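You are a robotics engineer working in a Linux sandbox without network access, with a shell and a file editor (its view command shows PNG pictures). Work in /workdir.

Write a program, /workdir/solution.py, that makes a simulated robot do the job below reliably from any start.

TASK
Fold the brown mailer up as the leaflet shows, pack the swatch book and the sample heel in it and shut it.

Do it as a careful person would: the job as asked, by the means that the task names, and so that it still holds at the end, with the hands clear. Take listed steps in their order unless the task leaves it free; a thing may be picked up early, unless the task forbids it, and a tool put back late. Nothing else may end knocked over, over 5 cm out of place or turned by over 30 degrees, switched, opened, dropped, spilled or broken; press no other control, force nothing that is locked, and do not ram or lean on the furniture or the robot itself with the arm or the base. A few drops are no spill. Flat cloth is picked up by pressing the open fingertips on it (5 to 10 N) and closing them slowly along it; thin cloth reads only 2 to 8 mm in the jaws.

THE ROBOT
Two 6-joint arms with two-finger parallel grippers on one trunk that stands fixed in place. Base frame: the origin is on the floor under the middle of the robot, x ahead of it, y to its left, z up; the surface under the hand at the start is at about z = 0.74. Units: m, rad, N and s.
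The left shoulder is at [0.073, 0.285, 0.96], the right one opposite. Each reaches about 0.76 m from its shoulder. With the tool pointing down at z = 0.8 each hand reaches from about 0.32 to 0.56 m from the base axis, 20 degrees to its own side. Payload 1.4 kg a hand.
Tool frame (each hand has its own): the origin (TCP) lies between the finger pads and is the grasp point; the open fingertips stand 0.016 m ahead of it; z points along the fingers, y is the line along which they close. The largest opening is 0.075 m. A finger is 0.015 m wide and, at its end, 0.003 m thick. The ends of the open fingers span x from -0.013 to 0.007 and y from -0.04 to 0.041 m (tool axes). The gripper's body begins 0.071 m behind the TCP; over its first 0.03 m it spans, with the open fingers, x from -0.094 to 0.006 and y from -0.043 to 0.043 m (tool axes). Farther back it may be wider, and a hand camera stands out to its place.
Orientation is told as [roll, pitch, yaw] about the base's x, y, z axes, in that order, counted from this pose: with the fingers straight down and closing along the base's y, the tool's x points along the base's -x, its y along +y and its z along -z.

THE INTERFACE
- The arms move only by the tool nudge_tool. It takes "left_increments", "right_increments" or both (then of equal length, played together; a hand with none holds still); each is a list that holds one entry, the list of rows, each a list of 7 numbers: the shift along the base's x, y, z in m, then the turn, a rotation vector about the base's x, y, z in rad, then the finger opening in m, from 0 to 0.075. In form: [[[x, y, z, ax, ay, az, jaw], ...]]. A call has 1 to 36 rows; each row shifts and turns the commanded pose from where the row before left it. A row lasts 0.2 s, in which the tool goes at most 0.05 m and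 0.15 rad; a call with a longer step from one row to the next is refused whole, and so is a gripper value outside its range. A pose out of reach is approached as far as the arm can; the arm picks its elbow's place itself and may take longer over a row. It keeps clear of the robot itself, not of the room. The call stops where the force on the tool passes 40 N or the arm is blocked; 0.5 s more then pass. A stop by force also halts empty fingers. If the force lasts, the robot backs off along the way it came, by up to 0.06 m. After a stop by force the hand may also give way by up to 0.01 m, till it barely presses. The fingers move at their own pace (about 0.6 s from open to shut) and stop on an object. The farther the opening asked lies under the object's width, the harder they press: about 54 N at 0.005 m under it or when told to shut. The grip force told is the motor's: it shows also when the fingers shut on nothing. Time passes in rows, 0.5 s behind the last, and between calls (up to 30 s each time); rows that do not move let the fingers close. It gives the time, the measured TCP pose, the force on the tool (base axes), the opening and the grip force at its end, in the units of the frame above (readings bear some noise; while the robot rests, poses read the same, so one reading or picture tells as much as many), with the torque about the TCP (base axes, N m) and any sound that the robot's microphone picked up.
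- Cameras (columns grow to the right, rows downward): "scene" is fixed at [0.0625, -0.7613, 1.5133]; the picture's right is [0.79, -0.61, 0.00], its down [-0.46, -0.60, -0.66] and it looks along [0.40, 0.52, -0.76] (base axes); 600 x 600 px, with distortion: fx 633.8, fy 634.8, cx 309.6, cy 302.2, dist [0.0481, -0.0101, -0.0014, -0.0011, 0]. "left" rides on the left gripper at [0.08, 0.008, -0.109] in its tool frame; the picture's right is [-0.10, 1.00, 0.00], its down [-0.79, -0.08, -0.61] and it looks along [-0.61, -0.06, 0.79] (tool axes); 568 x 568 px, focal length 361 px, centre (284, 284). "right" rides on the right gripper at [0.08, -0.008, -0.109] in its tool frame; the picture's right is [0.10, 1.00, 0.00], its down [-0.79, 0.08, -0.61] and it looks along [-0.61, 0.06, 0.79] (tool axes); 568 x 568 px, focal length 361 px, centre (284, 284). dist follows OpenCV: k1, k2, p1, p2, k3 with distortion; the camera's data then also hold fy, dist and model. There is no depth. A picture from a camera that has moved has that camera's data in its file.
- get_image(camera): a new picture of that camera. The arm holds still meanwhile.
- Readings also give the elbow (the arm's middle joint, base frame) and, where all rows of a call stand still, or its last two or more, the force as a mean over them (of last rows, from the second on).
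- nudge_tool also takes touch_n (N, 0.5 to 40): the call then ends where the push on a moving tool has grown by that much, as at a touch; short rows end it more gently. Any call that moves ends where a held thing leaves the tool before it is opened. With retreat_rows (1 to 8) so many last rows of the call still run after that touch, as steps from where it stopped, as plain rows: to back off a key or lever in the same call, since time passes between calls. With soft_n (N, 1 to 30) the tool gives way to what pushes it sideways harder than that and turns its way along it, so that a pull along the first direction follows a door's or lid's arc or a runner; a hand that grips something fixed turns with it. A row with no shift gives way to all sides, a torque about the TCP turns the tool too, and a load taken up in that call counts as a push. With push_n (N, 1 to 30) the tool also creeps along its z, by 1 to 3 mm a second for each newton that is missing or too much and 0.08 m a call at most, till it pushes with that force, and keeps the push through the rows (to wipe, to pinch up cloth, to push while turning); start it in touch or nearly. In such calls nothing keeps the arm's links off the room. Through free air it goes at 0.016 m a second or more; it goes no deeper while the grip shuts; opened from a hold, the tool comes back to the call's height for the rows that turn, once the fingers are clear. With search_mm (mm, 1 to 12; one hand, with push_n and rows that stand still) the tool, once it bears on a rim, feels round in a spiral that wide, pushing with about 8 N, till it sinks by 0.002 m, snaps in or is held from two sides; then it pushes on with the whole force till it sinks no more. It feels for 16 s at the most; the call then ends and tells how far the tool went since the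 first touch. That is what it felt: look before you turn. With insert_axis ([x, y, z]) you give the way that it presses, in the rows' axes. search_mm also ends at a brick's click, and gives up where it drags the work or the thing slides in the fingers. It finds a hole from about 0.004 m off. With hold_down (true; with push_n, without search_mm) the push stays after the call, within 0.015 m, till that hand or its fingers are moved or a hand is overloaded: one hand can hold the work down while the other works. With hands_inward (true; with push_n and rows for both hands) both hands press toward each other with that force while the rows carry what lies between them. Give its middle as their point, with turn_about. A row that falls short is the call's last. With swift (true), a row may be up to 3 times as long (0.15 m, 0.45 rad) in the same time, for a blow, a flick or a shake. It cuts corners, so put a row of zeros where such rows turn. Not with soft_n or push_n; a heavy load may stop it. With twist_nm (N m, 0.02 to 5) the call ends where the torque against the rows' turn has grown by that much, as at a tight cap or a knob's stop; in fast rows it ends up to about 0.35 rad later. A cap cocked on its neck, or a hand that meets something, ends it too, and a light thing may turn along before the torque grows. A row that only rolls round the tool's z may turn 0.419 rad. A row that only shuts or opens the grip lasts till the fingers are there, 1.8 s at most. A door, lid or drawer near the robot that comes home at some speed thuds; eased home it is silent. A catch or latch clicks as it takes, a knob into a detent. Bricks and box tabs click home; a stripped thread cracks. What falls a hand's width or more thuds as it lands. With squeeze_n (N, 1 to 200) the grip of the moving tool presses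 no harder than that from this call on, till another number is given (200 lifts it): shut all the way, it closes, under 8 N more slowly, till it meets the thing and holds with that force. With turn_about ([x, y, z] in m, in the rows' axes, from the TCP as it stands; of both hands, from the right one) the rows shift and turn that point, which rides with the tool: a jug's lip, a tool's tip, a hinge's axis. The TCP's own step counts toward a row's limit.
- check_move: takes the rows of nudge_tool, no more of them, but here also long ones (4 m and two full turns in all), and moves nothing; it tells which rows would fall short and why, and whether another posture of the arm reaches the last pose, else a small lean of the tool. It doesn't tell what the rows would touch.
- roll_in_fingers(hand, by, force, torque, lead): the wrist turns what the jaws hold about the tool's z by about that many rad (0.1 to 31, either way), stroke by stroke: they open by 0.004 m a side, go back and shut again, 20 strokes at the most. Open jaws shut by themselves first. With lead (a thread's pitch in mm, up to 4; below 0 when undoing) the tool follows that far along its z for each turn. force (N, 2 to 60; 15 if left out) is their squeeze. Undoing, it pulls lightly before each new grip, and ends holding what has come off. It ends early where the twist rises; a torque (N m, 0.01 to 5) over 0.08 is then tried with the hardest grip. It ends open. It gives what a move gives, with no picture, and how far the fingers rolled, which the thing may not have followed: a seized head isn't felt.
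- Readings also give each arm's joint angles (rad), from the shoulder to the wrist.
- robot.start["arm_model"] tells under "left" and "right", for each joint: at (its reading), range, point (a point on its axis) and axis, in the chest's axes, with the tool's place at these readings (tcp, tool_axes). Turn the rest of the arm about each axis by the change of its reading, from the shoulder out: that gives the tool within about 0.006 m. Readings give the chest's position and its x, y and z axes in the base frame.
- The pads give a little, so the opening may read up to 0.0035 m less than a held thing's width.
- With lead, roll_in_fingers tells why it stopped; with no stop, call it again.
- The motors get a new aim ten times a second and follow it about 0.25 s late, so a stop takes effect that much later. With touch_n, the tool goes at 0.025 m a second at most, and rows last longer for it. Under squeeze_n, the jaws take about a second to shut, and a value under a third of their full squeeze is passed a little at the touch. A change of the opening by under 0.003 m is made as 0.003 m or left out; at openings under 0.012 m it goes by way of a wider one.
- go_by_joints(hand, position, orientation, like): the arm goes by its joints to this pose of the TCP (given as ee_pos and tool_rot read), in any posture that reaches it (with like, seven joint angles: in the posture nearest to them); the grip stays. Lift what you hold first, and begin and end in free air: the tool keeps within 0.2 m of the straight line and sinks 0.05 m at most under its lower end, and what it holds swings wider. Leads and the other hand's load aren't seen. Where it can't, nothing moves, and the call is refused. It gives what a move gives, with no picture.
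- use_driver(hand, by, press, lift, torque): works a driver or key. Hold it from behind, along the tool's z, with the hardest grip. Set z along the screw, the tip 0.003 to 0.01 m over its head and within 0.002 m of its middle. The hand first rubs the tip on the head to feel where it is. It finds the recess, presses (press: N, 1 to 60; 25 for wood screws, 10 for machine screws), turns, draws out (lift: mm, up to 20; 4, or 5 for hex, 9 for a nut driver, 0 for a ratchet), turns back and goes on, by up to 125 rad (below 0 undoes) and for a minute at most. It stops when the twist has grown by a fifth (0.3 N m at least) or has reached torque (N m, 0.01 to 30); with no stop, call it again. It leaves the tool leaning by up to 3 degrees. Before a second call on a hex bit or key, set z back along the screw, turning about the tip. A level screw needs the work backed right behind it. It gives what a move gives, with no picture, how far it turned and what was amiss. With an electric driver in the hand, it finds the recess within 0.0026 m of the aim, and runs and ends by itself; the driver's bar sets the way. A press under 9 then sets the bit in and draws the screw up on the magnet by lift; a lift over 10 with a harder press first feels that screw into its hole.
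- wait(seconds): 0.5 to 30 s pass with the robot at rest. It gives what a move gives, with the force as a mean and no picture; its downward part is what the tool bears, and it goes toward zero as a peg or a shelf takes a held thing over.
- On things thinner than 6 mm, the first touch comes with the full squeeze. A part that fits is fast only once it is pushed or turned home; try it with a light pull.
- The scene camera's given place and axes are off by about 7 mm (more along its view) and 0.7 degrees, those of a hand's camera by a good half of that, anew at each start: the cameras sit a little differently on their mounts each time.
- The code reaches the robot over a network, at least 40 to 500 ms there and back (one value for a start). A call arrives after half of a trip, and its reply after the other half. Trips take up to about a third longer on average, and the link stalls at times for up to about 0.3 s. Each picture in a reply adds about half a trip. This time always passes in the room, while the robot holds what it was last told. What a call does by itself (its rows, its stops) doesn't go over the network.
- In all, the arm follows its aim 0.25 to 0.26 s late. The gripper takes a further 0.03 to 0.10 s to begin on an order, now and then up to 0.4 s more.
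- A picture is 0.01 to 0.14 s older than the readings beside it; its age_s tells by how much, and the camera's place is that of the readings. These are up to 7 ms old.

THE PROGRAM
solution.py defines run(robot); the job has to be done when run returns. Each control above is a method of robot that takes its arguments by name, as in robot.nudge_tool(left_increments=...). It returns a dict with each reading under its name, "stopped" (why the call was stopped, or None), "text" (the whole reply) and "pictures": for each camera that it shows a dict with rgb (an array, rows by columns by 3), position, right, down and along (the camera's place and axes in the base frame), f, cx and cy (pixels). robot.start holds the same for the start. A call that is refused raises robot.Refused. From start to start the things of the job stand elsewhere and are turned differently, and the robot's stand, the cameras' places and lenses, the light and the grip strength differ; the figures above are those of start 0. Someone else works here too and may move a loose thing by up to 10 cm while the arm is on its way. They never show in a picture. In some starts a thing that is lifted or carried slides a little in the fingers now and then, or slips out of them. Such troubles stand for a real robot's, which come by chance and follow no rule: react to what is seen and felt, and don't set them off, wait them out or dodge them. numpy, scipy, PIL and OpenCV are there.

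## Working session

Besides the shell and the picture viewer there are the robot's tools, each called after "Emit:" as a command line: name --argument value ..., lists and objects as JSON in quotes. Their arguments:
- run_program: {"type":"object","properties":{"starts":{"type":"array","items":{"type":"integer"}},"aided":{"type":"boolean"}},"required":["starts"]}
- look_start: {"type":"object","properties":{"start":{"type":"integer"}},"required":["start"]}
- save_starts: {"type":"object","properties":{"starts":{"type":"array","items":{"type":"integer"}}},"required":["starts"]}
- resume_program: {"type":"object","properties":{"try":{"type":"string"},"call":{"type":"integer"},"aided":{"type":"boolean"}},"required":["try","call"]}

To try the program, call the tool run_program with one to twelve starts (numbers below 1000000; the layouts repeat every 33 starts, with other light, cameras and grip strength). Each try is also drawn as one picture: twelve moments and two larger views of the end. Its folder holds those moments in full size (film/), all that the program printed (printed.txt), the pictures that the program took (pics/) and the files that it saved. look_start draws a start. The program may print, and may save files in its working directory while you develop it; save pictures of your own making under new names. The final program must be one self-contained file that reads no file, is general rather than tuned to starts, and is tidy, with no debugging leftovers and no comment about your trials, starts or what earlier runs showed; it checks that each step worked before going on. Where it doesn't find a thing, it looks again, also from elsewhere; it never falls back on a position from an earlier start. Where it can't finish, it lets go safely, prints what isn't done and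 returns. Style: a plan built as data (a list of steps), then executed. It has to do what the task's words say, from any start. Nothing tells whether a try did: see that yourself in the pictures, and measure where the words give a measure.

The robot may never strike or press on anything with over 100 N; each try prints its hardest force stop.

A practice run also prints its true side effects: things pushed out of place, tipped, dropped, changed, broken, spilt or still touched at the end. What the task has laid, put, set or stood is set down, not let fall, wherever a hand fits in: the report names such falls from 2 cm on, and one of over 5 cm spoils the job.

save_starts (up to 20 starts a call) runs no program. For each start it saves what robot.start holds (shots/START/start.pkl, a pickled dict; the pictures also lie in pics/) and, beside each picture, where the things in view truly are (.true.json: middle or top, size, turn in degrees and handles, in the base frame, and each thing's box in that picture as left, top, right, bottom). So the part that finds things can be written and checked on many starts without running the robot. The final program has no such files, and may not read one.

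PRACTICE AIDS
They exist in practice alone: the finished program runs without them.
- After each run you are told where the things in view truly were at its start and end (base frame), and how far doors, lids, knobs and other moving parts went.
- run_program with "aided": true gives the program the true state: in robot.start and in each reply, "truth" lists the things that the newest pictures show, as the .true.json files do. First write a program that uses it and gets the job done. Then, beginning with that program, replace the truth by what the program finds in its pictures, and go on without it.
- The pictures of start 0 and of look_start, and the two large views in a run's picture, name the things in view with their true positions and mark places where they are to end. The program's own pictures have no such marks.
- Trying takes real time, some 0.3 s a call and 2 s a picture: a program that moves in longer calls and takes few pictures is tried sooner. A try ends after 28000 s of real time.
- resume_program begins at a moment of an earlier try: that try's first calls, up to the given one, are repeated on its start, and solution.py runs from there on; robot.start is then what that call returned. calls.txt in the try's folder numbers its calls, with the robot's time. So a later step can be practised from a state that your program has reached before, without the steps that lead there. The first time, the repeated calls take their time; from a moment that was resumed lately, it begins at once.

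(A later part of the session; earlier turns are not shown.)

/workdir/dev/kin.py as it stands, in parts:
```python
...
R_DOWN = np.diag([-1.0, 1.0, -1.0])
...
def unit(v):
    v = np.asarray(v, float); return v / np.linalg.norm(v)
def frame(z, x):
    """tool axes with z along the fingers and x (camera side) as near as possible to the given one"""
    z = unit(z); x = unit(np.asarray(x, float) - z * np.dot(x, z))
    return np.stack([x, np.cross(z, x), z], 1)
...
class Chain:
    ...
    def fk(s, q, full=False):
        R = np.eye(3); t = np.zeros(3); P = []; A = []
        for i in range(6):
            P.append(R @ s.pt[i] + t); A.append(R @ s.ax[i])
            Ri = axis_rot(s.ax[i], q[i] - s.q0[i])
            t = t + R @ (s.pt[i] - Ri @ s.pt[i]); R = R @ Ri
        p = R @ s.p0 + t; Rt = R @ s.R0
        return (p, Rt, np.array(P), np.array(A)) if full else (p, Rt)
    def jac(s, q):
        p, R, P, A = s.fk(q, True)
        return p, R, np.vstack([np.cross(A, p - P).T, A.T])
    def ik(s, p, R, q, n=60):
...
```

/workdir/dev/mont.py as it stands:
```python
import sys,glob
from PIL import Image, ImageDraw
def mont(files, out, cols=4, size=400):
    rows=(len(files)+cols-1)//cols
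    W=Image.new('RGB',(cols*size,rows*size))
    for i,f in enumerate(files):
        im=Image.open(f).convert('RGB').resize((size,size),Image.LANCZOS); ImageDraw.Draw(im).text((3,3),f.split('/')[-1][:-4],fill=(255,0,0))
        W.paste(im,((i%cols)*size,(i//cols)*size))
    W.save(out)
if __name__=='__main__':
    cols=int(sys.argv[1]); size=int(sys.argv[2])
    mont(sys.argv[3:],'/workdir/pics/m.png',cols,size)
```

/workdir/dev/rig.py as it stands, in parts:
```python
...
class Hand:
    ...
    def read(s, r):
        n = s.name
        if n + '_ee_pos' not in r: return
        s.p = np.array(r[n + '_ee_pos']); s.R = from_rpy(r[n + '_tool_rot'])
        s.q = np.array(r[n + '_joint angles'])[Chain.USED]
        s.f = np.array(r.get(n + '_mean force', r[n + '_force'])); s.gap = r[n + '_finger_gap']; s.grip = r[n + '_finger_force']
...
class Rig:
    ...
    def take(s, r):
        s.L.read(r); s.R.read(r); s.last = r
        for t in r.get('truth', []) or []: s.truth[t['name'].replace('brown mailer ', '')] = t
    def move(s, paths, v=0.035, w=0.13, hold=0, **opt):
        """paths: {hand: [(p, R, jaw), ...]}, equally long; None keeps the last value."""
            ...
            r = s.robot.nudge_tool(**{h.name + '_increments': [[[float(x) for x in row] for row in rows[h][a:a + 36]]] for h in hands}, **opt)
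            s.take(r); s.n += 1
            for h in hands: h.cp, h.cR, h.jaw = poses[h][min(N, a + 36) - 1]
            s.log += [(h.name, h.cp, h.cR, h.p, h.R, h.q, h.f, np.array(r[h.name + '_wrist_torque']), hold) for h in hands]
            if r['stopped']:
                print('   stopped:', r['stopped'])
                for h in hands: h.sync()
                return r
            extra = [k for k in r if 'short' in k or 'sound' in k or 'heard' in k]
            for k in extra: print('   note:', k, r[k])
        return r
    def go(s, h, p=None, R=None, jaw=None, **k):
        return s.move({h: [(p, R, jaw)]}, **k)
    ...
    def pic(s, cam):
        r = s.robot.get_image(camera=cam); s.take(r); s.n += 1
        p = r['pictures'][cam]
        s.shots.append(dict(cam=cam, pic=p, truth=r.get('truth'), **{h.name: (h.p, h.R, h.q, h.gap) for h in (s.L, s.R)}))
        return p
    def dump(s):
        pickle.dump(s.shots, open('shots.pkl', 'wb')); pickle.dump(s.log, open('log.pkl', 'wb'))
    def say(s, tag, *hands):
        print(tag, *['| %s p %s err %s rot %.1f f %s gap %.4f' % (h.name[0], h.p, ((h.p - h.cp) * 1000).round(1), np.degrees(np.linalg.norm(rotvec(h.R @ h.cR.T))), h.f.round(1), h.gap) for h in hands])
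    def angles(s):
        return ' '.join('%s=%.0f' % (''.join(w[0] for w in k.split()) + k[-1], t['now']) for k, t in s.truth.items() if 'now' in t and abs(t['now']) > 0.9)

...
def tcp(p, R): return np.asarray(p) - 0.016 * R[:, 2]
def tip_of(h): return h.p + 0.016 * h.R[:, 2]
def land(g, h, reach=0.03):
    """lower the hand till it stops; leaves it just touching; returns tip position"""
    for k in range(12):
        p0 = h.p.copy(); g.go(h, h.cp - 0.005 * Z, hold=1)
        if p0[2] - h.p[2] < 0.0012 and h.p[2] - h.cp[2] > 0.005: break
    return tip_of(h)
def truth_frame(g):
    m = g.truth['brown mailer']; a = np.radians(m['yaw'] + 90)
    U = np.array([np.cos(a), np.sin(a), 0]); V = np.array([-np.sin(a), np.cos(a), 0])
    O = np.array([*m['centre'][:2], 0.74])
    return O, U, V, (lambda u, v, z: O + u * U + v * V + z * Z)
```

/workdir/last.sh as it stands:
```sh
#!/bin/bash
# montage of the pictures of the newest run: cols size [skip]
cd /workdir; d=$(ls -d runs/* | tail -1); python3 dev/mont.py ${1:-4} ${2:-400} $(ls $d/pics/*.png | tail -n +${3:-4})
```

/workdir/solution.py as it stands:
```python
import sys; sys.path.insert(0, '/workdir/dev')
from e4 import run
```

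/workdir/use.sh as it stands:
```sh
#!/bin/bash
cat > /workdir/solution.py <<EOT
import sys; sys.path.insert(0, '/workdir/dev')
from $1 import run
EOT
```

```bash
cd /workdir/dev && cat >> rig.py <<'EOF'

KJ = np.array([80, 75, 80, 11, 11, 10.0])
def load(h, p, R, F, at=None, q=None):
    """command that leaves the tool at (p, R) while it pushes with F at the point at"""
    q, e = h.chain.ik(p, R, h.q if q is None else q)
    if e > 1e-3: print('   IK', h.name, p, round(e, 4), q)
    F = np.asarray(F, float)
    if not F.any(): return p, R
    pm, Rm, J = h.chain.jac(q)
    at = p + 0.016 * R[:, 2] if at is None else at
    p2, R2 = h.chain.fk(q + J.T @ np.r_[F, np.cross(at - p, F)] / KJ)
    return p + p2 - pm, R2 @ Rm.T @ R
EOF
cat > e4.py <<'EOF'
from rig import *
def run(robot):
    g = Rig(robot); L, R = g.L, g.R
    O, U, V, B = truth_frame(g)
    RL = frame(-Z * np.cos(0.5) - unit(V + 0.3 * U) * np.sin(0.5), V - U)
    def RR(t): return frame(U * np.sin(t) - Z * np.cos(t), -V)
    JAW = 0.0
    def pad(p, t, F=(0, 0, 0)): return load(R, tcp(p, RR(t)) + U * -0.003, RR(t), F)
    def arc(th, r): th = np.radians(th); return B(-0.064 - r * np.cos(th), -0.03, r * np.sin(th))
    H = lambda z: tcp(B(0.05, -0.02, z), RL)
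    g.move({L: [(B(0.03, 0.15, 0.2), R_DOWN), (H(0.05), RL, 0.0)], R: [(B(-0.12, -0.12, 0.2), RR(0.15)), (*pad(B(-0.138, -0.03, 0.05), 0.15), JAW)]}, hold=2)
    g.move({L: [(H(0.003),), load(L, H(0.003), RL, -18 * Z)], R: [pad(B(-0.138, -0.03, 0.012), 0.15)]}, v=0.01, hold=3)
    g.say('hold', L)
    land(g, R); dz = (tip_of(R)[2] - 0.74) * Z; print('dz', dz)
    g.move({R: [pad(B(-0.138, -0.03, 0) + dz, 0.15, -0.3 * Z), pad(B(-0.125, -0.03, 0) + dz, 0.15, -0.3 * Z + 1.5 * U), pad(B(-0.125, -0.03, 0) + dz, 0.15, -0.3 * Z + 7 * U)]}, v=0.003, hold=3); g.say('in', R)
    def to(*pts):
        g.move({R: [pad(arc(th, r) + dz, t, fr * (U * np.cos(np.radians(th)) - Z * np.sin(np.radians(th))) + ft * (U * np.sin(np.radians(th)) + Z * np.cos(np.radians(th)))) for th, r, t, fr, ft in pts]}, v=0.004, hold=3); g.pic('right'); g.say(str(pts[-1]) + g.angles(), R)
    to((5, 0.062, 0.15, 7, 1))
    to((10, 0.062, 0.15, 7, 1))
    to((20, 0.062, 0.15, 6, 1))
    to((35, 0.062, 0.2, 5, 1))
    to((50, 0.062, 0.3, 4, 1))
    g.dump()
EOF
/workdir/use.sh e4
```

```text
(no output)
```

Emit:
run_program --starts '[5]' --aided true

```text
start 5: the program ran to its end; ended at 34 s after 20 calls; force stops 0; side effects: mailer is still touched; picture: runs/011_start5/film.png
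truly, at the start (base frame, m): brown mailer middle [0.395, -0.087, 0.741], turned -88.0 degrees; swatch book middle [0.324, 0.266, 0.748], turned 124.0 degrees; brown mailer inside top [0.399, -0.087, 0.743], turned -88.0 degrees; sample heel middle [0.369, -0.461, 0.748], turned 30.0 degrees; brown mailer left front ear middle [0.297, 0.039, 0.741], turned to -0.0 degrees (shut 90.0, open 0.0); brown mailer left wall top middle [0.39, 0.083, 0.741], turned to 0.0 degrees (shut 90.0, open 0.0); brown mailer left outer wall middle [0.391, 0.048, 0.741], turned to 0.0 degrees (shut 90.0, open 0.0); brown mailer left inner wall middle [0.389, 0.117, 0.741], turned to 0.0 degrees (shut 90.0, open 0.0); brown mailer right front ear middle [0.305, -0.218, 0.741], turned to -0.0 degrees (shut 90.0, open 0.0); brown mailer left back ear middle [0.485, 0.045, 0.741], turned to 0.0 degrees (shut 90.0, open 0.0); brown mailer right outer wall middle [0.4, -0.222, 0.741], turned to 0.0 degrees (shut 90.0, open 0.0); brown mailer right wall top middle [0.401, -0.257, 0.741], turned to 0.0 degrees (shut 90.0, open 0.0); brown mailer right inner wall middle [0.402, -0.291, 0.741], turned to 0.0 degrees (shut 90.0, open 0.0); brown mailer front wall middle [0.3, -0.09, 0.741], turned to 0.0 degrees (shut 90.0, open 0.0); brown mailer right back ear middle [0.494, -0.212, 0.741], turned to 0.0 degrees (shut 90.0, open 0.0); brown mailer back wall middle [0.491, -0.084, 0.741], turned to -0.0 degrees (shut 90.0, open 0.0)
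truly, at the end (base frame, m): brown mailer middle [0.395, -0.087, 0.741], turned -88.0 degrees; swatch book middle [0.324, 0.266, 0.748], turned 124.0 degrees; brown mailer inside top [0.399, -0.086, 0.743], turned -88.0 degrees; sample heel middle [0.369, -0.461, 0.748], turned 30.0 degrees; brown mailer back wall middle [0.491, -0.084, 0.741], turned to 0.0 degrees (shut 90.0, open 0.0); brown mailer front wall middle [0.3, -0.09, 0.742], turned to -0.0 degrees (shut 90.0, open 0.0); brown mailer left back ear middle [0.485, 0.045, 0.742], turned to 0.0 degrees (shut 90.0, open 0.0); brown mailer right front ear middle [0.305, -0.218, 0.742], turned to -0.0 degrees (shut 90.0, open 0.0); brown mailer left outer wall middle [0.391, 0.048, 0.741], turned to 0.0 degrees (shut 90.0, open 0.0); brown mailer left wall top middle [0.39, 0.083, 0.742], turned to -0.0 degrees (shut 90.0, open 0.0); brown mailer right outer wall middle [0.4, -0.222, 0.741], turned to 0.0 degrees (shut 90.0, open 0.0); brown mailer lid middle [0.585, -0.081, 0.741], turned to -0.0 degrees (shut 90.0, open 0.0); brown mailer left front ear middle [0.297, 0.039, 0.741], turned to 0.0 degrees (shut 90.0, open 0.0); brown mailer right wall top middle [0.401, -0.256, 0.742], turned to -0.0 degrees (shut 90.0, open 0.0); brown mailer right back ear middle [0.494, -0.212, 0.742], turned to 0.0 degrees (shut 90.0, open 0.0); brown mailer left lid wing middle [0.582, 0.035, 0.742], turned to 0.0 degrees (shut 90.0, open 0.0)
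truly, parts that move: brown mailer left front ear turns from 90 (shut) to 0 (open) degrees: -0 at the start, -0 to -0 on the way, 0 at the end; brown mailer left wall top turns from 90 (shut) to 0 (open) degrees: 0 at the start, 0 to 0 on the way, -0 at the end; brown mailer left outer wall turns from 90 (shut) to 0 (open) degrees: 0 at the start, 0 to 0 on the way, 0 at the end; brown mailer left inner wall turns from 90 (shut) to 0 (open) degrees: 0 at the start, 0 to 0 on the way, -0 at the end; brown mailer right front ear turns from 90 (shut) to 0 (open) degrees: -0 at the start, -0 to -0 on the way, -0 at the end; brown mailer left back ear turns from 90 (shut) to 0 (open) degrees: 0 at the start, 0 to 0 on the way, 0 at the end; brown mailer right outer wall turns from 90 (shut) to 0 (open) degrees: 0 at the start, 0 to 0 on the way, 0 at the end; brown mailer right wall top turns from 90 (shut) to 0 (open) degrees: 0 at the start, 0 to 0 on the way, -0 at the end
   IK left [ 0.4476 -0.0978  0.757 ] 0.0127 [0.6651 1.4295 0.4349 1.0616 1.1154 0.0176]
hold | l p [ 0.4356 -0.0572  0.7588] err [12.9 -5.9 85.7] rot 9.3 f [-0.4 -0.5 14.9] gap 0.0000
dz [0.     0.     0.0019]
in | r p [ 0.305  -0.1169  0.787 ] err [  0.9 -13.   16.4] rot 0.6 f [-0.5 -0.4  0.1] gap 0.0000
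(5, 0.062, 0.15, 7, 1) | r p [ 0.3062 -0.1157  0.793 ] err [  2.  -12.   15.8] rot 0.8 f [ 0.   0.2 -0.9] gap 0.0000
(10, 0.062, 0.15, 7, 1) | r p [ 0.3061 -0.1167  0.7967] err [  2.  -12.5  15.1] rot 0.5 f [ 0.3  0.6 -0.8] gap 0.0000
(20, 0.062, 0.15, 6, 1) | r p [ 0.3028 -0.1206  0.8038] err [  3.1 -13.2  15.6] rot 0.2 f [-0.1  0.  -0.9] gap 0.0000
(35, 0.062, 0.2, 5, 1) | r p [ 0.2995 -0.1238  0.8149] err [  2.9 -12.3  16.2] rot 0.5 f [ 0.5  0.1 -0.9] gap 0.0000
(50, 0.062, 0.3, 4, 1) | r p [ 0.2999 -0.1283  0.8247] err [  3.7 -12.9  17.5] rot 0.5 f [ 0.8  0.9 -0.2] gap 0.0000
```

```bash
/workdir/last.sh 5 300
```

```text
(no output)
```

View /workdir/pics/m.png

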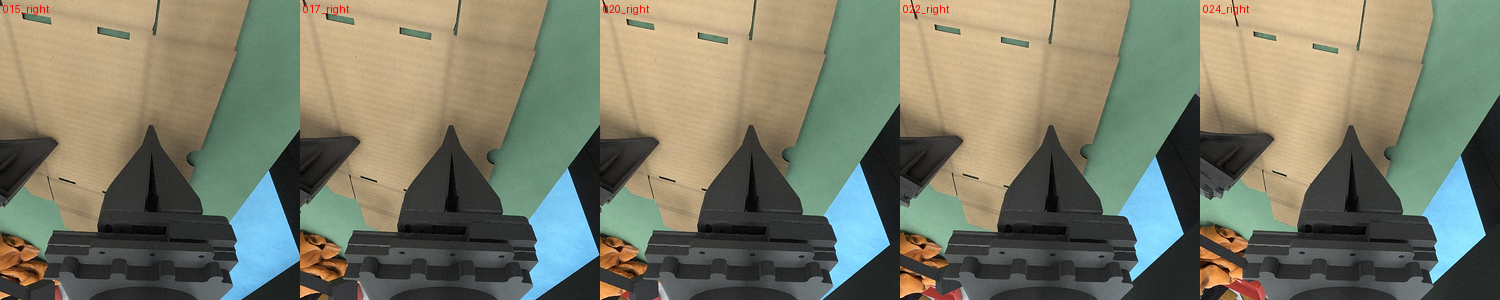

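```bash
cd /workdir/dev && python3 - <<'EOF'
s=open('rig.py').read()
s=s.replace("""extra = [k for k in r if 'short' in k or 'sound' in k or 'heard' in k]""","""extra = [k for k in r if not (k in ('stopped', 'text', 'clock', 'truth', 'pictures') or k.startswith(('left_', 'right_', 'chest')) or 'joints allow' in k)]""")
open('rig.py','w').write(s)
EOF
cat > e5.py <<'EOF'
from rig import *
def run(robot):
    g = Rig(robot); L, R = g.L, g.R
    O, U, V, B = truth_frame(g)
    RL = frame(-Z * np.cos(0.2) - V * np.sin(0.2), V * 0.5 - U)
    def RR(t): return frame(V * np.sin(t) - Z * np.cos(t), -U)
    def pad(p, t, F=(0, 0, 0)): return load(R, tcp(p, RR(t)) + V * -0.003, RR(t), F)
    def arc(th, r): th = np.radians(th); return B(0, -0.1035 - r * np.cos(th), r * np.sin(th))
    H = lambda z: tcp(B(0.0, 0.04, z), RL)
    g.move({L: [(B(0.03, 0.15, 0.2), R_DOWN), (H(0.05), RL, 0.0)], R: [(B(0, -0.25, 0.2), RR(0.15)), (*pad(B(0, -0.25, 0.05), 0.15), 0.0)]}, hold=2)
    g.move({L: [(H(0.003),), load(L, H(0.003), RL, -18 * Z)], R: [pad(B(0, -0.25, 0.012), 0.15)]}, v=0.01, hold=3)
    g.say('hold', L)
    land(g, R); dz = (tip_of(R)[2] - 0.74) * Z; print('dz', dz)
    g.move({R: [pad(B(0, -0.25, 0) + dz, 0.15, -0.3 * Z), pad(B(0, -0.235, 0) + dz, 0.15, -0.3 * Z + 1.5 * V), pad(B(0, -0.235, 0) + dz, 0.15, -0.3 * Z + 5 * V)]}, v=0.003, hold=3); g.say('in', R)
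    def to(*pts):
        g.move({R: [pad(arc(th, r) + dz, t, fr * (V * np.cos(np.radians(th)) - Z * np.sin(np.radians(th))) + ft * (V * np.sin(np.radians(th)) + Z * np.cos(np.radians(th)))) for th, r, t, fr, ft in pts]}, v=0.006, hold=3); g.pic('right'); g.say(str(pts[-1]) + g.angles(), R)
    to((5, 0.131, 0.15, 5, 0.5), (15, 0.131, 0.15, 4, 0.5))
    to((30, 0.129, 0.15, 3, 0.5))
    to((45, 0.127, 0.15, 2, 0.5))
    to((60, 0.12, 0.15, 2, 0.5))
    to((75, 0.11, 0.15, 2, 0.5))
    to((60, 0.14, 0.15, 0, 0), (30, 0.16, 0.15, 0, 0))
    g.take(robot.wait(seconds=20)); g.pic('right'); print(g.angles())
    g.dump()
EOF
/workdir/use.sh e5
```

```text
(no output)
```

Emit:
run_program --starts '[5]' --aided true

```text
start 5: the program ran to its end; ended at 57 s after 21 calls; force stops 0; side effects: mailer is still touched; picture: runs/012_start5/film.png
truly, at the start (base frame, m): brown mailer middle [0.395, -0.087, 0.741], turned -88.0 degrees; swatch book middle [0.324, 0.266, 0.748], turned 124.0 degrees; brown mailer inside top [0.399, -0.087, 0.743], turned -88.0 degrees; sample heel middle [0.369, -0.461, 0.748], turned 30.0 degrees; brown mailer left front ear middle [0.297, 0.039, 0.741], turned to -0.0 degrees (shut 90.0, open 0.0); brown mailer left wall top middle [0.39, 0.083, 0.741], turned to 0.0 degrees (shut 90.0, open 0.0); brown mailer left outer wall middle [0.391, 0.048, 0.741], turned to 0.0 degrees (shut 90.0, open 0.0); brown mailer left inner wall middle [0.389, 0.117, 0.741], turned to 0.0 degrees (shut 90.0, open 0.0); brown mailer right front ear middle [0.305, -0.218, 0.741], turned to -0.0 degrees (shut 90.0, open 0.0); brown mailer left back ear middle [0.485, 0.045, 0.741], turned to 0.0 degrees (shut 90.0, open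 0.0); brown mailer right outer wall middle [0.4, -0.222, 0.741], turned to 0.0 degrees (shut 90.0, open 0.0); brown mailer right wall top middle [0.401, -0.257, 0.741], turned to 0.0 degrees (shut 90.0, open 0.0); brown mailer right inner wall middle [0.402, -0.291, 0.741], turned to 0.0 degrees (shut 90.0, open 0.0); brown mailer front wall middle [0.3, -0.09, 0.741], turned to 0.0 degrees (shut 90.0, open 0.0); brown mailer right back ear middle [0.494, -0.212, 0.741], turned to 0.0 degrees (shut 90.0, open 0.0); brown mailer back wall middle [0.491, -0.084, 0.741], turned to -0.0 degrees (shut 90.0, open 0.0)
truly, at the end (base frame, m): brown mailer middle [0.395, -0.087, 0.741], turned -88.0 degrees; swatch book middle [0.324, 0.266, 0.748], turned 124.0 degrees; brown mailer inside top [0.399, -0.087, 0.743], turned -88.0 degrees; sample heel middle [0.369, -0.461, 0.748], turned 30.0 degrees; brown mailer left outer wall middle [0.391, 0.048, 0.741], turned to 0.0 degrees (shut 90.0, open 0.0); brown mailer right inner wall middle [0.402, -0.291, 0.742], turned to 0.9 degrees (shut 90.0, open 0.0); brown mailer back wall middle [0.491, -0.084, 0.741], turned to 0.0 degrees (shut 90.0, open 0.0); brown mailer front wall middle [0.3, -0.09, 0.741], turned to 0.0 degrees (shut 90.0, open 0.0); brown mailer left wall top middle [0.39, 0.083, 0.741], turned to -0.0 degrees (shut 90.0, open 0.0); brown mailer left back ear middle [0.485, 0.045, 0.741], turned to 0.0 degrees (shut 90.0, open 0.0); brown mailer right wall top middle [0.401, -0.257, 0.742], turned to 0.7 degrees (shut 90.0, open 0.0); brown mailer left front ear middle [0.297, 0.039, 0.741], turned to 0.0 degrees (shut 90.0, open 0.0); brown mailer right outer wall middle [0.4, -0.222, 0.742], turned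 to 0.0 degrees (shut 90.0, open 0.0); brown mailer left inner wall middle [0.389, 0.117, 0.741], turned to -0.0 degrees (shut 90.0, open 0.0); brown mailer right back ear middle [0.494, -0.212, 0.741], turned to -0.0 degrees (shut 90.0, open 0.0); brown mailer right front ear middle [0.305, -0.218, 0.742], turned to -0.0 degrees (shut 90.0, open 0.0)
truly, parts that move: brown mailer left front ear turns from 90 (shut) to 0 (open) degrees: -0 at the start, -0 to -0 on the way, 0 at the end; brown mailer left wall top turns from 90 (shut) to 0 (open) degrees: 0 at the start, 0 to 0 on the way, -0 at the end; brown mailer left outer wall turns from 90 (shut) to 0 (open) degrees: 0 at the start, 0 to 0 on the way, 0 at the end; brown mailer left inner wall turns from 90 (shut) to 0 (open) degrees: 0 at the start, 0 to 0 on the way, -0 at the end; brown mailer right front ear turns from 90 (shut) to 0 (open) degrees: -0 at the start, -0 to -0 on the way, -0 at the end; brown mailer left back ear turns from 90 (shut) to 0 (open) degrees: 0 at the start, 0 to 0 on the way, 0 at the end; brown mailer right outer wall turns from 90 (shut) to 0 (open) degrees: 0 at the start, 0 to 0 on the way, 0 at the end; brown mailer right wall top turns from 90 (shut) to 0 (open) degrees: 0 at the start, 0 to 0.7 on the way, 0.7 at the end
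hold | l p [ 0.394  -0.0424  0.7579] err [ 23.9 -34.   60.3] rot 8.8 f [ 0.4 -0.2 18.3] gap 0.0000
dz [-0.     -0.     -0.0008]
in | r p [ 0.4037 -0.3248  0.7555] err [  5.1 -19.8  -0.7] rot 4.4 f [-1.1 -3.9  0.7] gap 0.0000
(15, 0.131, 0.15, 4, 0.5) | r p [ 0.3963 -0.3073  0.7843] err [-3.4 -2.6 -4.9] rot 1.1 f [-0.3 -0.1 -0.5] gap 0.0000
(30, 0.129, 0.15, 3, 0.5) | r p [ 0.3975 -0.296   0.8148] err [-3.  -0.7 -3.6] rot 0.6 f [-0.2 -0.6 -0.8] gap 0.0000
(45, 0.127, 0.15, 2, 0.5) | r p [ 0.3996 -0.2794  0.8411] err [-1.2 -1.1 -2.3] rot 0.4 f [-0.5 -0.3 -0.3] gap 0.0000
(60, 0.12, 0.15, 2, 0.5) | r p [ 0.3994 -0.2513  0.8536] err [-0.8 -1.  -2.9] rot 0.8 f [-0.4 -0.2 -0.5] gap 0.0000
(75, 0.11, 0.15, 2, 0.5) | r p [ 0.3969 -0.2213  0.8571] err [-2.3 -0.4 -0.8] rot 0.6 f [-1.4 -0.6 -0.2] gap 0.0000
(30, 0.16, 0.15, 0, 0) | r p [ 0.4043 -0.3328  0.8382] err [0.7 1.5 3.2] rot 0.3 f [-0.6  0.5  0. ] gap 0.0000
```

```bash
/workdir/last.sh 4 300
```

```text
(no output)
```

View /workdir/pics/m.png

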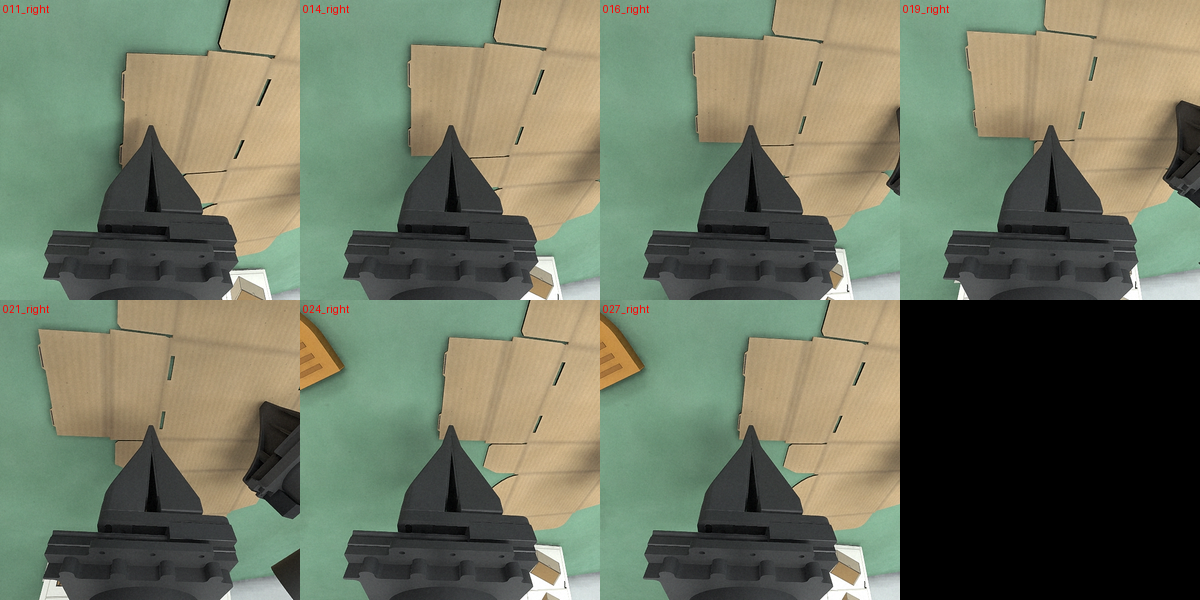

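```bash
cd /workdir/dev && cat > e5.py <<'EOF'
from rig import *
def run(robot):
    g = Rig(robot); L, R = g.L, g.R
    O, U, V, B = truth_frame(g)
    RL = frame(-Z * np.cos(0.2) - V * np.sin(0.2), V * 0.5 - U)
    H = lambda z: tcp(B(0.0, 0.04, z), RL)
    g.move({L: [(B(0.03, 0.15, 0.2), R_DOWN), (H(0.05), RL, 0.0)], R: [(B(0, -0.25, 0.2),), (None, None, 0.0)]}, hold=2)
    g.move({L: [(H(0.003),), load(L, H(0.003), RL, -22 * Z)]}, v=0.01, hold=3)
    for side, t, F in [('y', -0.2, 5), ('y', -0.1, 5), ('y', 0, 5), ('y', 0.1, 5), ('y', 0, 2.5), ('y', 0, 8), ('y', 0.15, 8), ('-x', 0.0, 5), ('-x', 0.25, 5), ('-x', 0.5, 5), ('x', -0.1, 5), ('x', 0.05, 5), ('x', 0.2, 5)]:
        RR = frame(V * np.sin(t) - Z * np.cos(t), {'y': -U, '-x': -V, 'x': V}[side])
        off = {'y': -0.003, '-x': -0.005, 'x': -0.007}[side]
        pad = lambda p, F=(0, 0, 0): load(R, tcp(p, RR) + V * off, RR, F)
        g.go(R, *pad(B(0, -0.247, 0.04))); g.go(R, *pad(B(0, -0.247, 0.012)), v=0.01)
        land(g, R); dz = (tip_of(R)[2] - 0.74) * Z
        g.move({R: [pad(B(0, -0.247, 0) + dz, -0.5 * Z), pad(B(0, -0.234, 0) + dz, -0.5 * Z + 1.5 * V), pad(B(0, -0.234, 0) + dz, -0.5 * Z + F * V)]}, v=0.003, hold=2)
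        p0 = tip_of(R); f0 = R.f
        g.move({R: [pad(B(0, -0.234, 0.015) + dz, 0.5 * Z + F * V)]}, v=0.0015, hold=2); g.pic('right')
        print(side, t, F, 'dz %.1f' % (dz[2] * 1000), 'v %.4f' % ((p0 - O) @ V - off), 'f', f0.round(1), 'moved', ((tip_of(R) - p0) * 1000).round(1), g.angles())
        g.move({R: [pad(B(0, -0.234, 0.003) + dz, F * V), pad(B(0, -0.25, 0.006) + dz), pad(B(0, -0.25, 0.04))]}, v=0.01)
    g.dump()
EOF
/workdir/use.sh e5
```

```text
(no output)
```

Emit:
run_program --starts '[5]' --aided true

```text
start 5: the program ran to its end; ended at 240 s after 133 calls; force stops 0; side effects: mailer is still touched; picture: runs/013_start5/film.png
truly, at the start (base frame, m): brown mailer middle [0.395, -0.087, 0.741], turned -88.0 degrees; swatch book middle [0.324, 0.266, 0.748], turned 124.0 degrees; brown mailer inside top [0.399, -0.087, 0.743], turned -88.0 degrees; sample heel middle [0.369, -0.461, 0.748], turned 30.0 degrees; brown mailer left front ear middle [0.297, 0.039, 0.741], turned to -0.0 degrees (shut 90.0, open 0.0); brown mailer left wall top middle [0.39, 0.083, 0.741], turned to 0.0 degrees (shut 90.0, open 0.0); brown mailer left outer wall middle [0.391, 0.048, 0.741], turned to 0.0 degrees (shut 90.0, open 0.0); brown mailer left inner wall middle [0.389, 0.117, 0.741], turned to 0.0 degrees (shut 90.0, open 0.0); brown mailer right front ear middle [0.305, -0.218, 0.741], turned to -0.0 degrees (shut 90.0, open 0.0); brown mailer left back ear middle [0.485, 0.045, 0.741], turned to 0.0 degrees (shut 90.0, open 0.0); brown mailer right outer wall middle [0.4, -0.222, 0.741], turned to 0.0 degrees (shut 90.0, open 0.0); brown mailer right wall top middle [0.401, -0.257, 0.741], turned to 0.0 degrees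 (shut 90.0, open 0.0); brown mailer right inner wall middle [0.402, -0.291, 0.741], turned to 0.0 degrees (shut 90.0, open 0.0); brown mailer front wall middle [0.3, -0.09, 0.741], turned to 0.0 degrees (shut 90.0, open 0.0); brown mailer right back ear middle [0.494, -0.212, 0.741], turned to 0.0 degrees (shut 90.0, open 0.0); brown mailer back wall middle [0.491, -0.084, 0.741], turned to -0.0 degrees (shut 90.0, open 0.0)
truly, at the end (base frame, m): brown mailer middle [0.395, -0.086, 0.741], turned -88.0 degrees; swatch book middle [0.324, 0.266, 0.748], turned 124.0 degrees; brown mailer inside top [0.399, -0.086, 0.743], turned -88.0 degrees; sample heel middle [0.369, -0.461, 0.748], turned 30.0 degrees; brown mailer right inner wall middle [0.402, -0.29, 0.744], turned to 1.2 degrees (shut 90.0, open 0.0); brown mailer left outer wall middle [0.391, 0.049, 0.741], turned to 0.0 degrees (shut 90.0, open 0.0); brown mailer right wall top middle [0.4, -0.256, 0.742], turned to 1.2 degrees (shut 90.0, open 0.0); brown mailer back wall middle [0.491, -0.083, 0.741], turned to 0.0 degrees (shut 90.0, open 0.0); brown mailer front wall middle [0.3, -0.089, 0.742], turned to 0.0 degrees (shut 90.0, open 0.0); brown mailer left wall top middle [0.39, 0.084, 0.741], turned to -0.0 degrees (shut 90.0, open 0.0); brown mailer left back ear middle [0.485, 0.046, 0.741], turned to 0.0 degrees (shut 90.0, open 0.0); brown mailer right outer wall middle [0.399, -0.221, 0.742], turned to 0.6 degrees (shut 90.0, open 0.0); brown mailer left front ear middle [0.297, 0.039, 0.742], turned to 0.0 degrees (shut 90.0, open 0.0); brown mailer left inner wall middle [0.388, 0.118, 0.741], turned to 0.0 degrees (shut 90.0, open 0.0); brown mailer right back ear middle [0.493, -0.212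, 0.742], turned to 0.0 degrees (shut 90.0, open 0.0); brown mailer right front ear middle [0.305, -0.218, 0.742], turned to 0.0 degrees (shut 90.0, open 0.0)
truly, parts that move: brown mailer left front ear turns from 90 (shut) to 0 (open) degrees: -0 at the start, -0 to -0 on the way, 0 at the end; brown mailer left wall top turns from 90 (shut) to 0 (open) degrees: 0 at the start, 0 to 0 on the way, -0 at the end; brown mailer left outer wall turns from 90 (shut) to 0 (open) degrees: 0 at the start, 0 to 0 on the way, 0 at the end; brown mailer left inner wall turns from 90 (shut) to 0 (open) degrees: 0 at the start, 0 to 0 on the way, 0 at the end; brown mailer right front ear turns from 90 (shut) to 0 (open) degrees: -0 at the start, -0 to -0 on the way, 0 at the end; brown mailer left back ear turns from 90 (shut) to 0 (open) degrees: 0 at the start, 0 to 0 on the way, 0 at the end; brown mailer right outer wall turns from 90 (shut) to 0 (open) degrees: 0 at the start, 0 to 4.2 on the way, 0.6 at the end; brown mailer right wall top turns from 90 (shut) to 0 (open) degrees: 0 at the start, -0.1 to 4.8 on the way, 1.2 at the end
y -0.2 5 dz -0.8 v -0.2308 f [ 1.2 -4.2  0.9] moved [-0.4  0.9 12.1] rowl=3 rwtp=2 riwl=2
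y -0.1 5 dz -1.0 v -0.2322 f [ 0.1 -5.1  1.2] moved [ 0.1  1.6 12.5] rowl=4 rwtp=4 riwl=3
y 0 5 dz -1.6 v -0.2319 f [ 1.4 -5.1  1.3] moved [-0.4  1.  11.7] rowl=4 rwtp=3 riwl=3
y 0.1 5 dz -1.3 v -0.2320 f [ 0.4 -4.7  1.6] moved [-0.1  0.8 11.1] rowl=4 rwtp=2 riwl=2
y 0 2.5 dz -1.2 v -0.2330 f [-0.7 -2.9  0.9] moved [-0.7  0.9 10.5] rowl=4 rwtp=2 riwl=2
y 0 8 dz -1.2 v -0.2306 f [ 0.7 -8.2  1.9] moved [-0.3  1.5 12. ] rowl=2 rwtp=5 riwl=5
y 0.15 8 dz -1.3 v -0.2306 f [ 0.4 -8.3  0.6] moved [-0.2  0.6 11.7] rowl=4 rwtp=3 riwl=3
-x 0.0 5 dz 0.6 v -0.2373 f [-0.4 -5.7  0.3] moved [-0.2  1.7 13. ] rowl=4 rwtp=4 riwl=4
-x 0.25 5 dz 2.1 v -0.2346 f [ 0.4 -5.5  1.5] moved [-7.2 21.  11.1] 
-x 0.5 5 dz 3.0 v -0.2279 f [-0.8 -2.7  1.2] moved [-7.  17.1 14. ] 
x -0.1 5 dz 0.9 v -0.2342 f [ 0.5 -5.4  1.5] moved [-0.   0.7 12.5] rowl=3 rwtp=3 riwl=2
x 0.05 5 dz 0.3 v -0.2348 f [-0.7 -5.9  0.2] moved [-0.1  0.5 12.9] rowl=4 rwtp=3 riwl=2
x 0.2 5 dz 0.7 v -0.2354 f [-0.3 -5.7  0. ] moved [ 0.5  1.  12.5] rowl=4 rwtp=4 riwl=3
```

```bash
cd /workdir
cd dev && cat > e5.py <<'EOF'
from rig import *
def run(robot):
    g = Rig(robot); L, R = g.L, g.R
    O, U, V, B = truth_frame(g)
    RL = frame(-Z * np.cos(0.2) - V * np.sin(0.2), V * 0.5 - U)
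    def RR(t): return frame(V * np.sin(t) - Z * np.cos(t), -U)
    def pad(p, t, F=(0, 0, 0)): return load(R, tcp(p, RR(t)) + V * -0.003, RR(t), F)
    def arc(th, r): th = np.radians(th); return B(0, -0.1035 - r * np.cos(th), r * np.sin(th))
    H = lambda z: tcp(B(0.0, 0.07, z), RL)
    g.move({L: [(B(0.03, 0.15, 0.2), R_DOWN), (H(0.05), RL, 0.0)], R: [(B(0, -0.25, 0.2), RR(0)), (*pad(B(0, -0.25, 0.05), 0), 0.0)]}, hold=2)
    g.move({L: [(H(0.003),), load(L, H(0.003), RL, -18 * Z)], R: [pad(B(0, -0.25, 0.012), 0)]}, v=0.01, hold=3)
    land(g, R); dz = (tip_of(R)[2] - 0.74) * Z
    g.move({R: [pad(B(0, -0.25, 0) + dz, 0, -0.5 * Z), pad(B(0, -0.234, 0) + dz, 0, -0.5 * Z + 1.5 * V), pad(B(0, -0.234, 0) + dz, 0, -0.5 * Z + 5 * V)]}, v=0.003, hold=3)
    def to(*pts, v=0.003):
        g.move({R: [pad(arc(th, r) + dz, t, fr * (V * np.cos(np.radians(th)) - Z * np.sin(np.radians(th))) + ft * (V * np.sin(np.radians(th)) + Z * np.cos(np.radians(th)))) for th, r, t, fr, ft in pts]}, v=v, hold=4); g.pic('right'); print(pts[-1], g.angles(), R.f.round(1), ((R.p - R.cp) * 1000).round(1))
    to((5, 0.131, 0, 5, 0.5), (15, 0.131, 0, 4, 0.5), v=0.0015)
    to((30, 0.129, 0.15, 3, 0.5))
    to((45, 0.127, 0.4, 1.5, 0.5))
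    to((60, 0.115, 0.6, 0, 0.5))
    to((75, 0.10, 0.7, 0, 0.5))
    to((60, 0.1, 0.7, 0, 0), (30, 0.11, 0.7, 0, 0), (20, 0.16, 0.7, 0, 0), v=0.01)
    g.take(robot.wait(seconds=20)); g.pic('right'); print(g.angles())
    to((8, 0.16, 0.9, 0, 0), (12, 0.10, 0.9, 0, 0), (30, 0.06, 0.9, 0, 0), (60, 0.05, 0.9, 0, 0), v=0.01)
    to((90, 0.05, 0.8, 0, 0), v=0.01)
    to((60, 0.05, 0.8, 0, 0), (20, 0.1, 0.9, 0, 0), v=0.01)
    to((60, 0.05, 0.8, 0, 0), (90, 0.05, 0.8, 0, 0), (120, 0.05, 0.8, 0, 0), v=0.01)
    to((90, 0.05, 0.8, 0, 0), (60, 0.05, 0.8, 0, 0), (20, 0.1, 0.9, 0, 0), v=0.01)
    g.take(robot.wait(seconds=30)); g.pic('right'); print(g.angles())
    g.dump()
EOF
/workdir/use.sh e5
```

```text
(no output)
```

Emit:
run_program --starts '[5]' --aided true

```text
start 5: the program ran to its end; ended at 116 s after 34 calls; force stops 0; side effects: mailer is still touched; picture: runs/014_start5/film.png
truly, at the start (base frame, m): brown mailer middle [0.395, -0.087, 0.741], turned -88.0 degrees; swatch book middle [0.324, 0.266, 0.748], turned 124.0 degrees; brown mailer inside top [0.399, -0.087, 0.743], turned -88.0 degrees; sample heel middle [0.369, -0.461, 0.748], turned 30.0 degrees; brown mailer left front ear middle [0.297, 0.039, 0.741], turned to -0.0 degrees (shut 90.0, open 0.0); brown mailer left wall top middle [0.39, 0.083, 0.741], turned to 0.0 degrees (shut 90.0, open 0.0); brown mailer left outer wall middle [0.391, 0.048, 0.741], turned to 0.0 degrees (shut 90.0, open 0.0); brown mailer left inner wall middle [0.389, 0.117, 0.741], turned to 0.0 degrees (shut 90.0, open 0.0); brown mailer right front ear middle [0.305, -0.218, 0.741], turned to -0.0 degrees (shut 90.0, open 0.0); brown mailer left back ear middle [0.485, 0.045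, 0.741], turned to 0.0 degrees (shut 90.0, open 0.0); brown mailer right outer wall middle [0.4, -0.222, 0.741], turned to 0.0 degrees (shut 90.0, open 0.0); brown mailer right wall top middle [0.401, -0.257, 0.741], turned to 0.0 degrees (shut 90.0, open 0.0); brown mailer right inner wall middle [0.402, -0.291, 0.741], turned to 0.0 degrees (shut 90.0, open 0.0); brown mailer front wall middle [0.3, -0.09, 0.741], turned to 0.0 degrees (shut 90.0, open 0.0); brown mailer right back ear middle [0.494, -0.212, 0.741], turned to 0.0 degrees (shut 90.0, open 0.0); brown mailer back wall middle [0.491, -0.084, 0.741], turned to -0.0 degrees (shut 90.0, open 0.0)
truly, at the end (base frame, m): brown mailer middle [0.395, -0.087, 0.741], turned -88.0 degrees; swatch book middle [0.324, 0.266, 0.748], turned 124.0 degrees; brown mailer inside top [0.399, -0.087, 0.743], turned -88.0 degrees; brown mailer right inner wall middle [0.402, -0.291, 0.742], turned to 0.6 degrees (shut 90.0, open 0.0); brown mailer left outer wall middle [0.391, 0.048, 0.741], turned to 0.0 degrees (shut 90.0, open 0.0); brown mailer right wall top middle [0.401, -0.256, 0.742], turned to 0.5 degrees (shut 90.0, open 0.0); brown mailer right outer wall middle [0.399, -0.222, 0.741], turned to -0.0 degrees (shut 90.0, open 0.0); brown mailer left wall top middle [0.39, 0.083, 0.741], turned to -0.0 degrees (shut 90.0, open 0.0); brown mailer left back ear middle [0.485, 0.045, 0.741], turned to 0.0 degrees (shut 90.0, open 0.0); brown mailer left front ear middle [0.297, 0.039, 0.741], turned to 0.0 degrees (shut 90.0, open 0.0); brown mailer back wall middle [0.491, -0.084, 0.741], turned to 0.0 degrees (shut 90.0, open 0.0); brown mailer left inner wall middle [0.389, 0.117, 0.741], turned to -0.0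 degrees (shut 90.0, open 0.0); brown mailer right back ear middle [0.493, -0.212, 0.742], turned to -0.0 degrees (shut 90.0, open 0.0); brown mailer front wall middle [0.3, -0.09, 0.741], turned to 0.0 degrees (shut 90.0, open 0.0); brown mailer right front ear middle [0.305, -0.218, 0.742], turned to -0.0 degrees (shut 90.0, open 0.0); brown mailer left lid wing middle [0.582, 0.035, 0.741], turned to 0.0 degrees (shut 90.0, open 0.0)
truly, parts that move: brown mailer left front ear turns from 90 (shut) to 0 (open) degrees: -0 at the start, -0 to -0 on the way, 0 at the end; brown mailer left wall top turns from 90 (shut) to 0 (open) degrees: 0 at the start, 0 to 0 on the way, -0 at the end; brown mailer left outer wall turns from 90 (shut) to 0 (open) degrees: 0 at the start, 0 to 0 on the way, 0 at the end; brown mailer left inner wall turns from 90 (shut) to 0 (open) degrees: 0 at the start, 0 to 0 on the way, -0 at the end; brown mailer right front ear turns from 90 (shut) to 0 (open) degrees: -0 at the start, -0 to -0 on the way, -0 at the end; brown mailer left back ear turns from 90 (shut) to 0 (open) degrees: 0 at the start, 0 to 0 on the way, 0 at the end; brown mailer right outer wall turns from 90 (shut) to 0 (open) degrees: 0 at the start, 0 to 0 on the way, -0 at the end; brown mailer right wall top turns from 90 (shut) to 0 (open) degrees: 0 at the start, 0 to 0.5 on the way, 0.5 at the end
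(15, 0.131, 0, 4, 0.5)  [ 0.4 -0.3 -0.5] [-3.2 -2.8 -3.9]
(30, 0.129, 0.15, 3, 0.5)  [ 0.4 -0.  -0.6] [-3.3  1.5 -3.4]
(45, 0.127, 0.4, 1.5, 0.5)  [0.1 0.3 0.1] [-1.5  0.6 -0. ]
(60, 0.115, 0.6, 0, 0.5)  [ 0.  -0.1  0. ] [-2.7 -0.3  1.2]
(75, 0.1, 0.7, 0, 0.5)  [ 0.6 -0.2 -0. ] [-1.6 -2.1  0.1]
(20, 0.16, 0.7, 0, 0)  [-1.1  1.  -0.1] [-1.1  0.9  1.9]

(60, 0.05, 0.9, 0, 0)  [ 1.1 -0.5 -0.8] [-2.9 -1.4 -3.2]
(90, 0.05, 0.8, 0, 0)  [ 1.4 -0.8 -0.6] [-2.6 -0.1 -1.3]
(20, 0.1, 0.9, 0, 0)  [-1.3  1.   0.5] [-1.8  0.4  0.7]
(120, 0.05, 0.8, 0, 0)  [ 1.1 -0.6 -0.5] [-1.5 -1.2 -1.7]
(20, 0.1, 0.9, 0, 0)  [-1.4  1.2  0.7] [-1.1  1.   1.6]
```

```bash
/workdir/last.sh 5 280
```

```text
(no output)
```

View /workdir/pics/m.png

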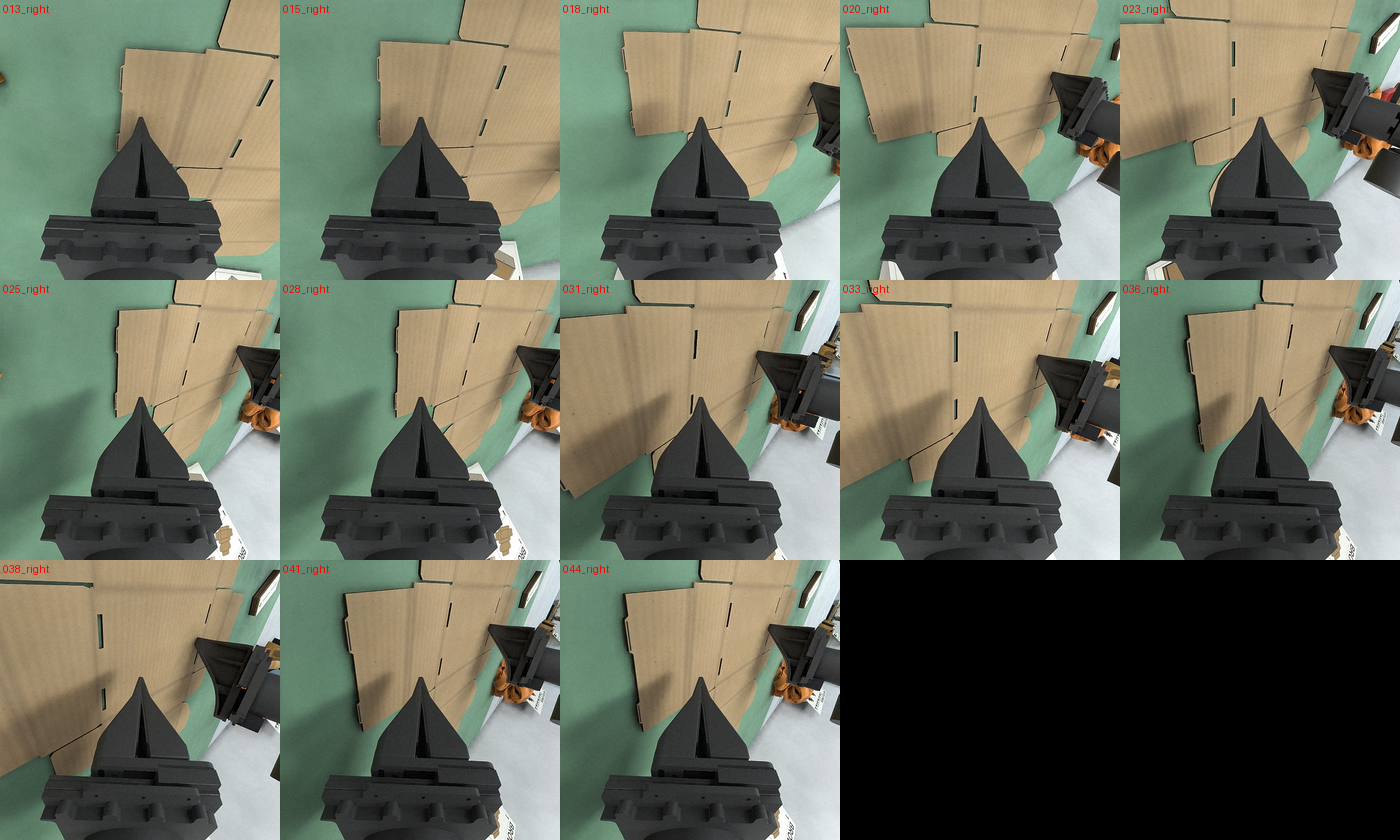

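```bash
cd /workdir/dev && cat > e5.py <<'EOF'
from rig import *
def run(robot):
    g = Rig(robot); L, R = g.L, g.R
    O, U, V, B = truth_frame(g)
    RL = frame(-Z * np.cos(0.2) - V * np.sin(0.2), V * 0.5 - U)
    H = lambda z: tcp(B(0.0, 0.04, z), RL)
    g.move({L: [(B(0.03, 0.15, 0.2), R_DOWN), (H(0.05), RL, 0.0)], R: [(B(0, -0.25, 0.2),), (None, None, 0.0)]}, hold=2)
    g.move({L: [(H(0.003),), load(L, H(0.003), RL, -22 * Z)]}, v=0.01, hold=3)
    def edge():
        a = np.radians(np.cumsum([g.truth[k]['now'] for k in ('right outer wall', 'right wall top', 'right inner wall')]))
        return np.dot([63, 6.5, 61], np.sin(a))
    for side, t, F in [('y', 0, 5), ('x', 0.1, 5)]:
        RR = frame(V * np.sin(t) - Z * np.cos(t), {'y': -U, '-x': -V, 'x': V}[side])
        off = {'y': -0.003, '-x': -0.005, 'x': -0.007}[side]
        pad = lambda p, F=(0, 0, 0): load(R, tcp(p, RR) + V * off, RR, F)
        g.go(R, *pad(B(0, -0.247, 0.04))); g.go(R, *pad(B(0, -0.247, 0.012)), v=0.01)
        land(g, R); dz = (tip_of(R)[2] - 0.74) * Z
        g.move({R: [pad(B(0, -0.247, 0) + dz, -0.5 * Z), pad(B(0, -0.234, 0) + dz, -0.5 * Z + 1.5 * V), pad(B(0, -0.234, 0) + dz, -0.5 * Z + F * V)]}, v=0.003, hold=2)
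        p0 = tip_of(R)
        for z in [0.005, 0.01, 0.01, 0.01, 0.015, 0.02, 0.025, 0.03, 0.04, 0.05, 0.06]:
            g.move({R: [pad(B(0, -0.234 + z * z * 4.5, z) + dz, 0.5 * Z + F * V)]}, v=0.0015, hold=2); g.pic('right')
            print(side, g.last.get('clock', ''), 'moved', ((tip_of(R) - p0) * 1000).round(1), 'edge %.1f' % edge(), g.angles(), R.f.round(1))
            if z > 0.006 and edge() < 4: break
        g.move({R: [pad(B(0, -0.28, 0.07) + dz)]}, v=0.01)
    g.dump()
EOF
/workdir/use.sh e5
```

```text
(no output)
```

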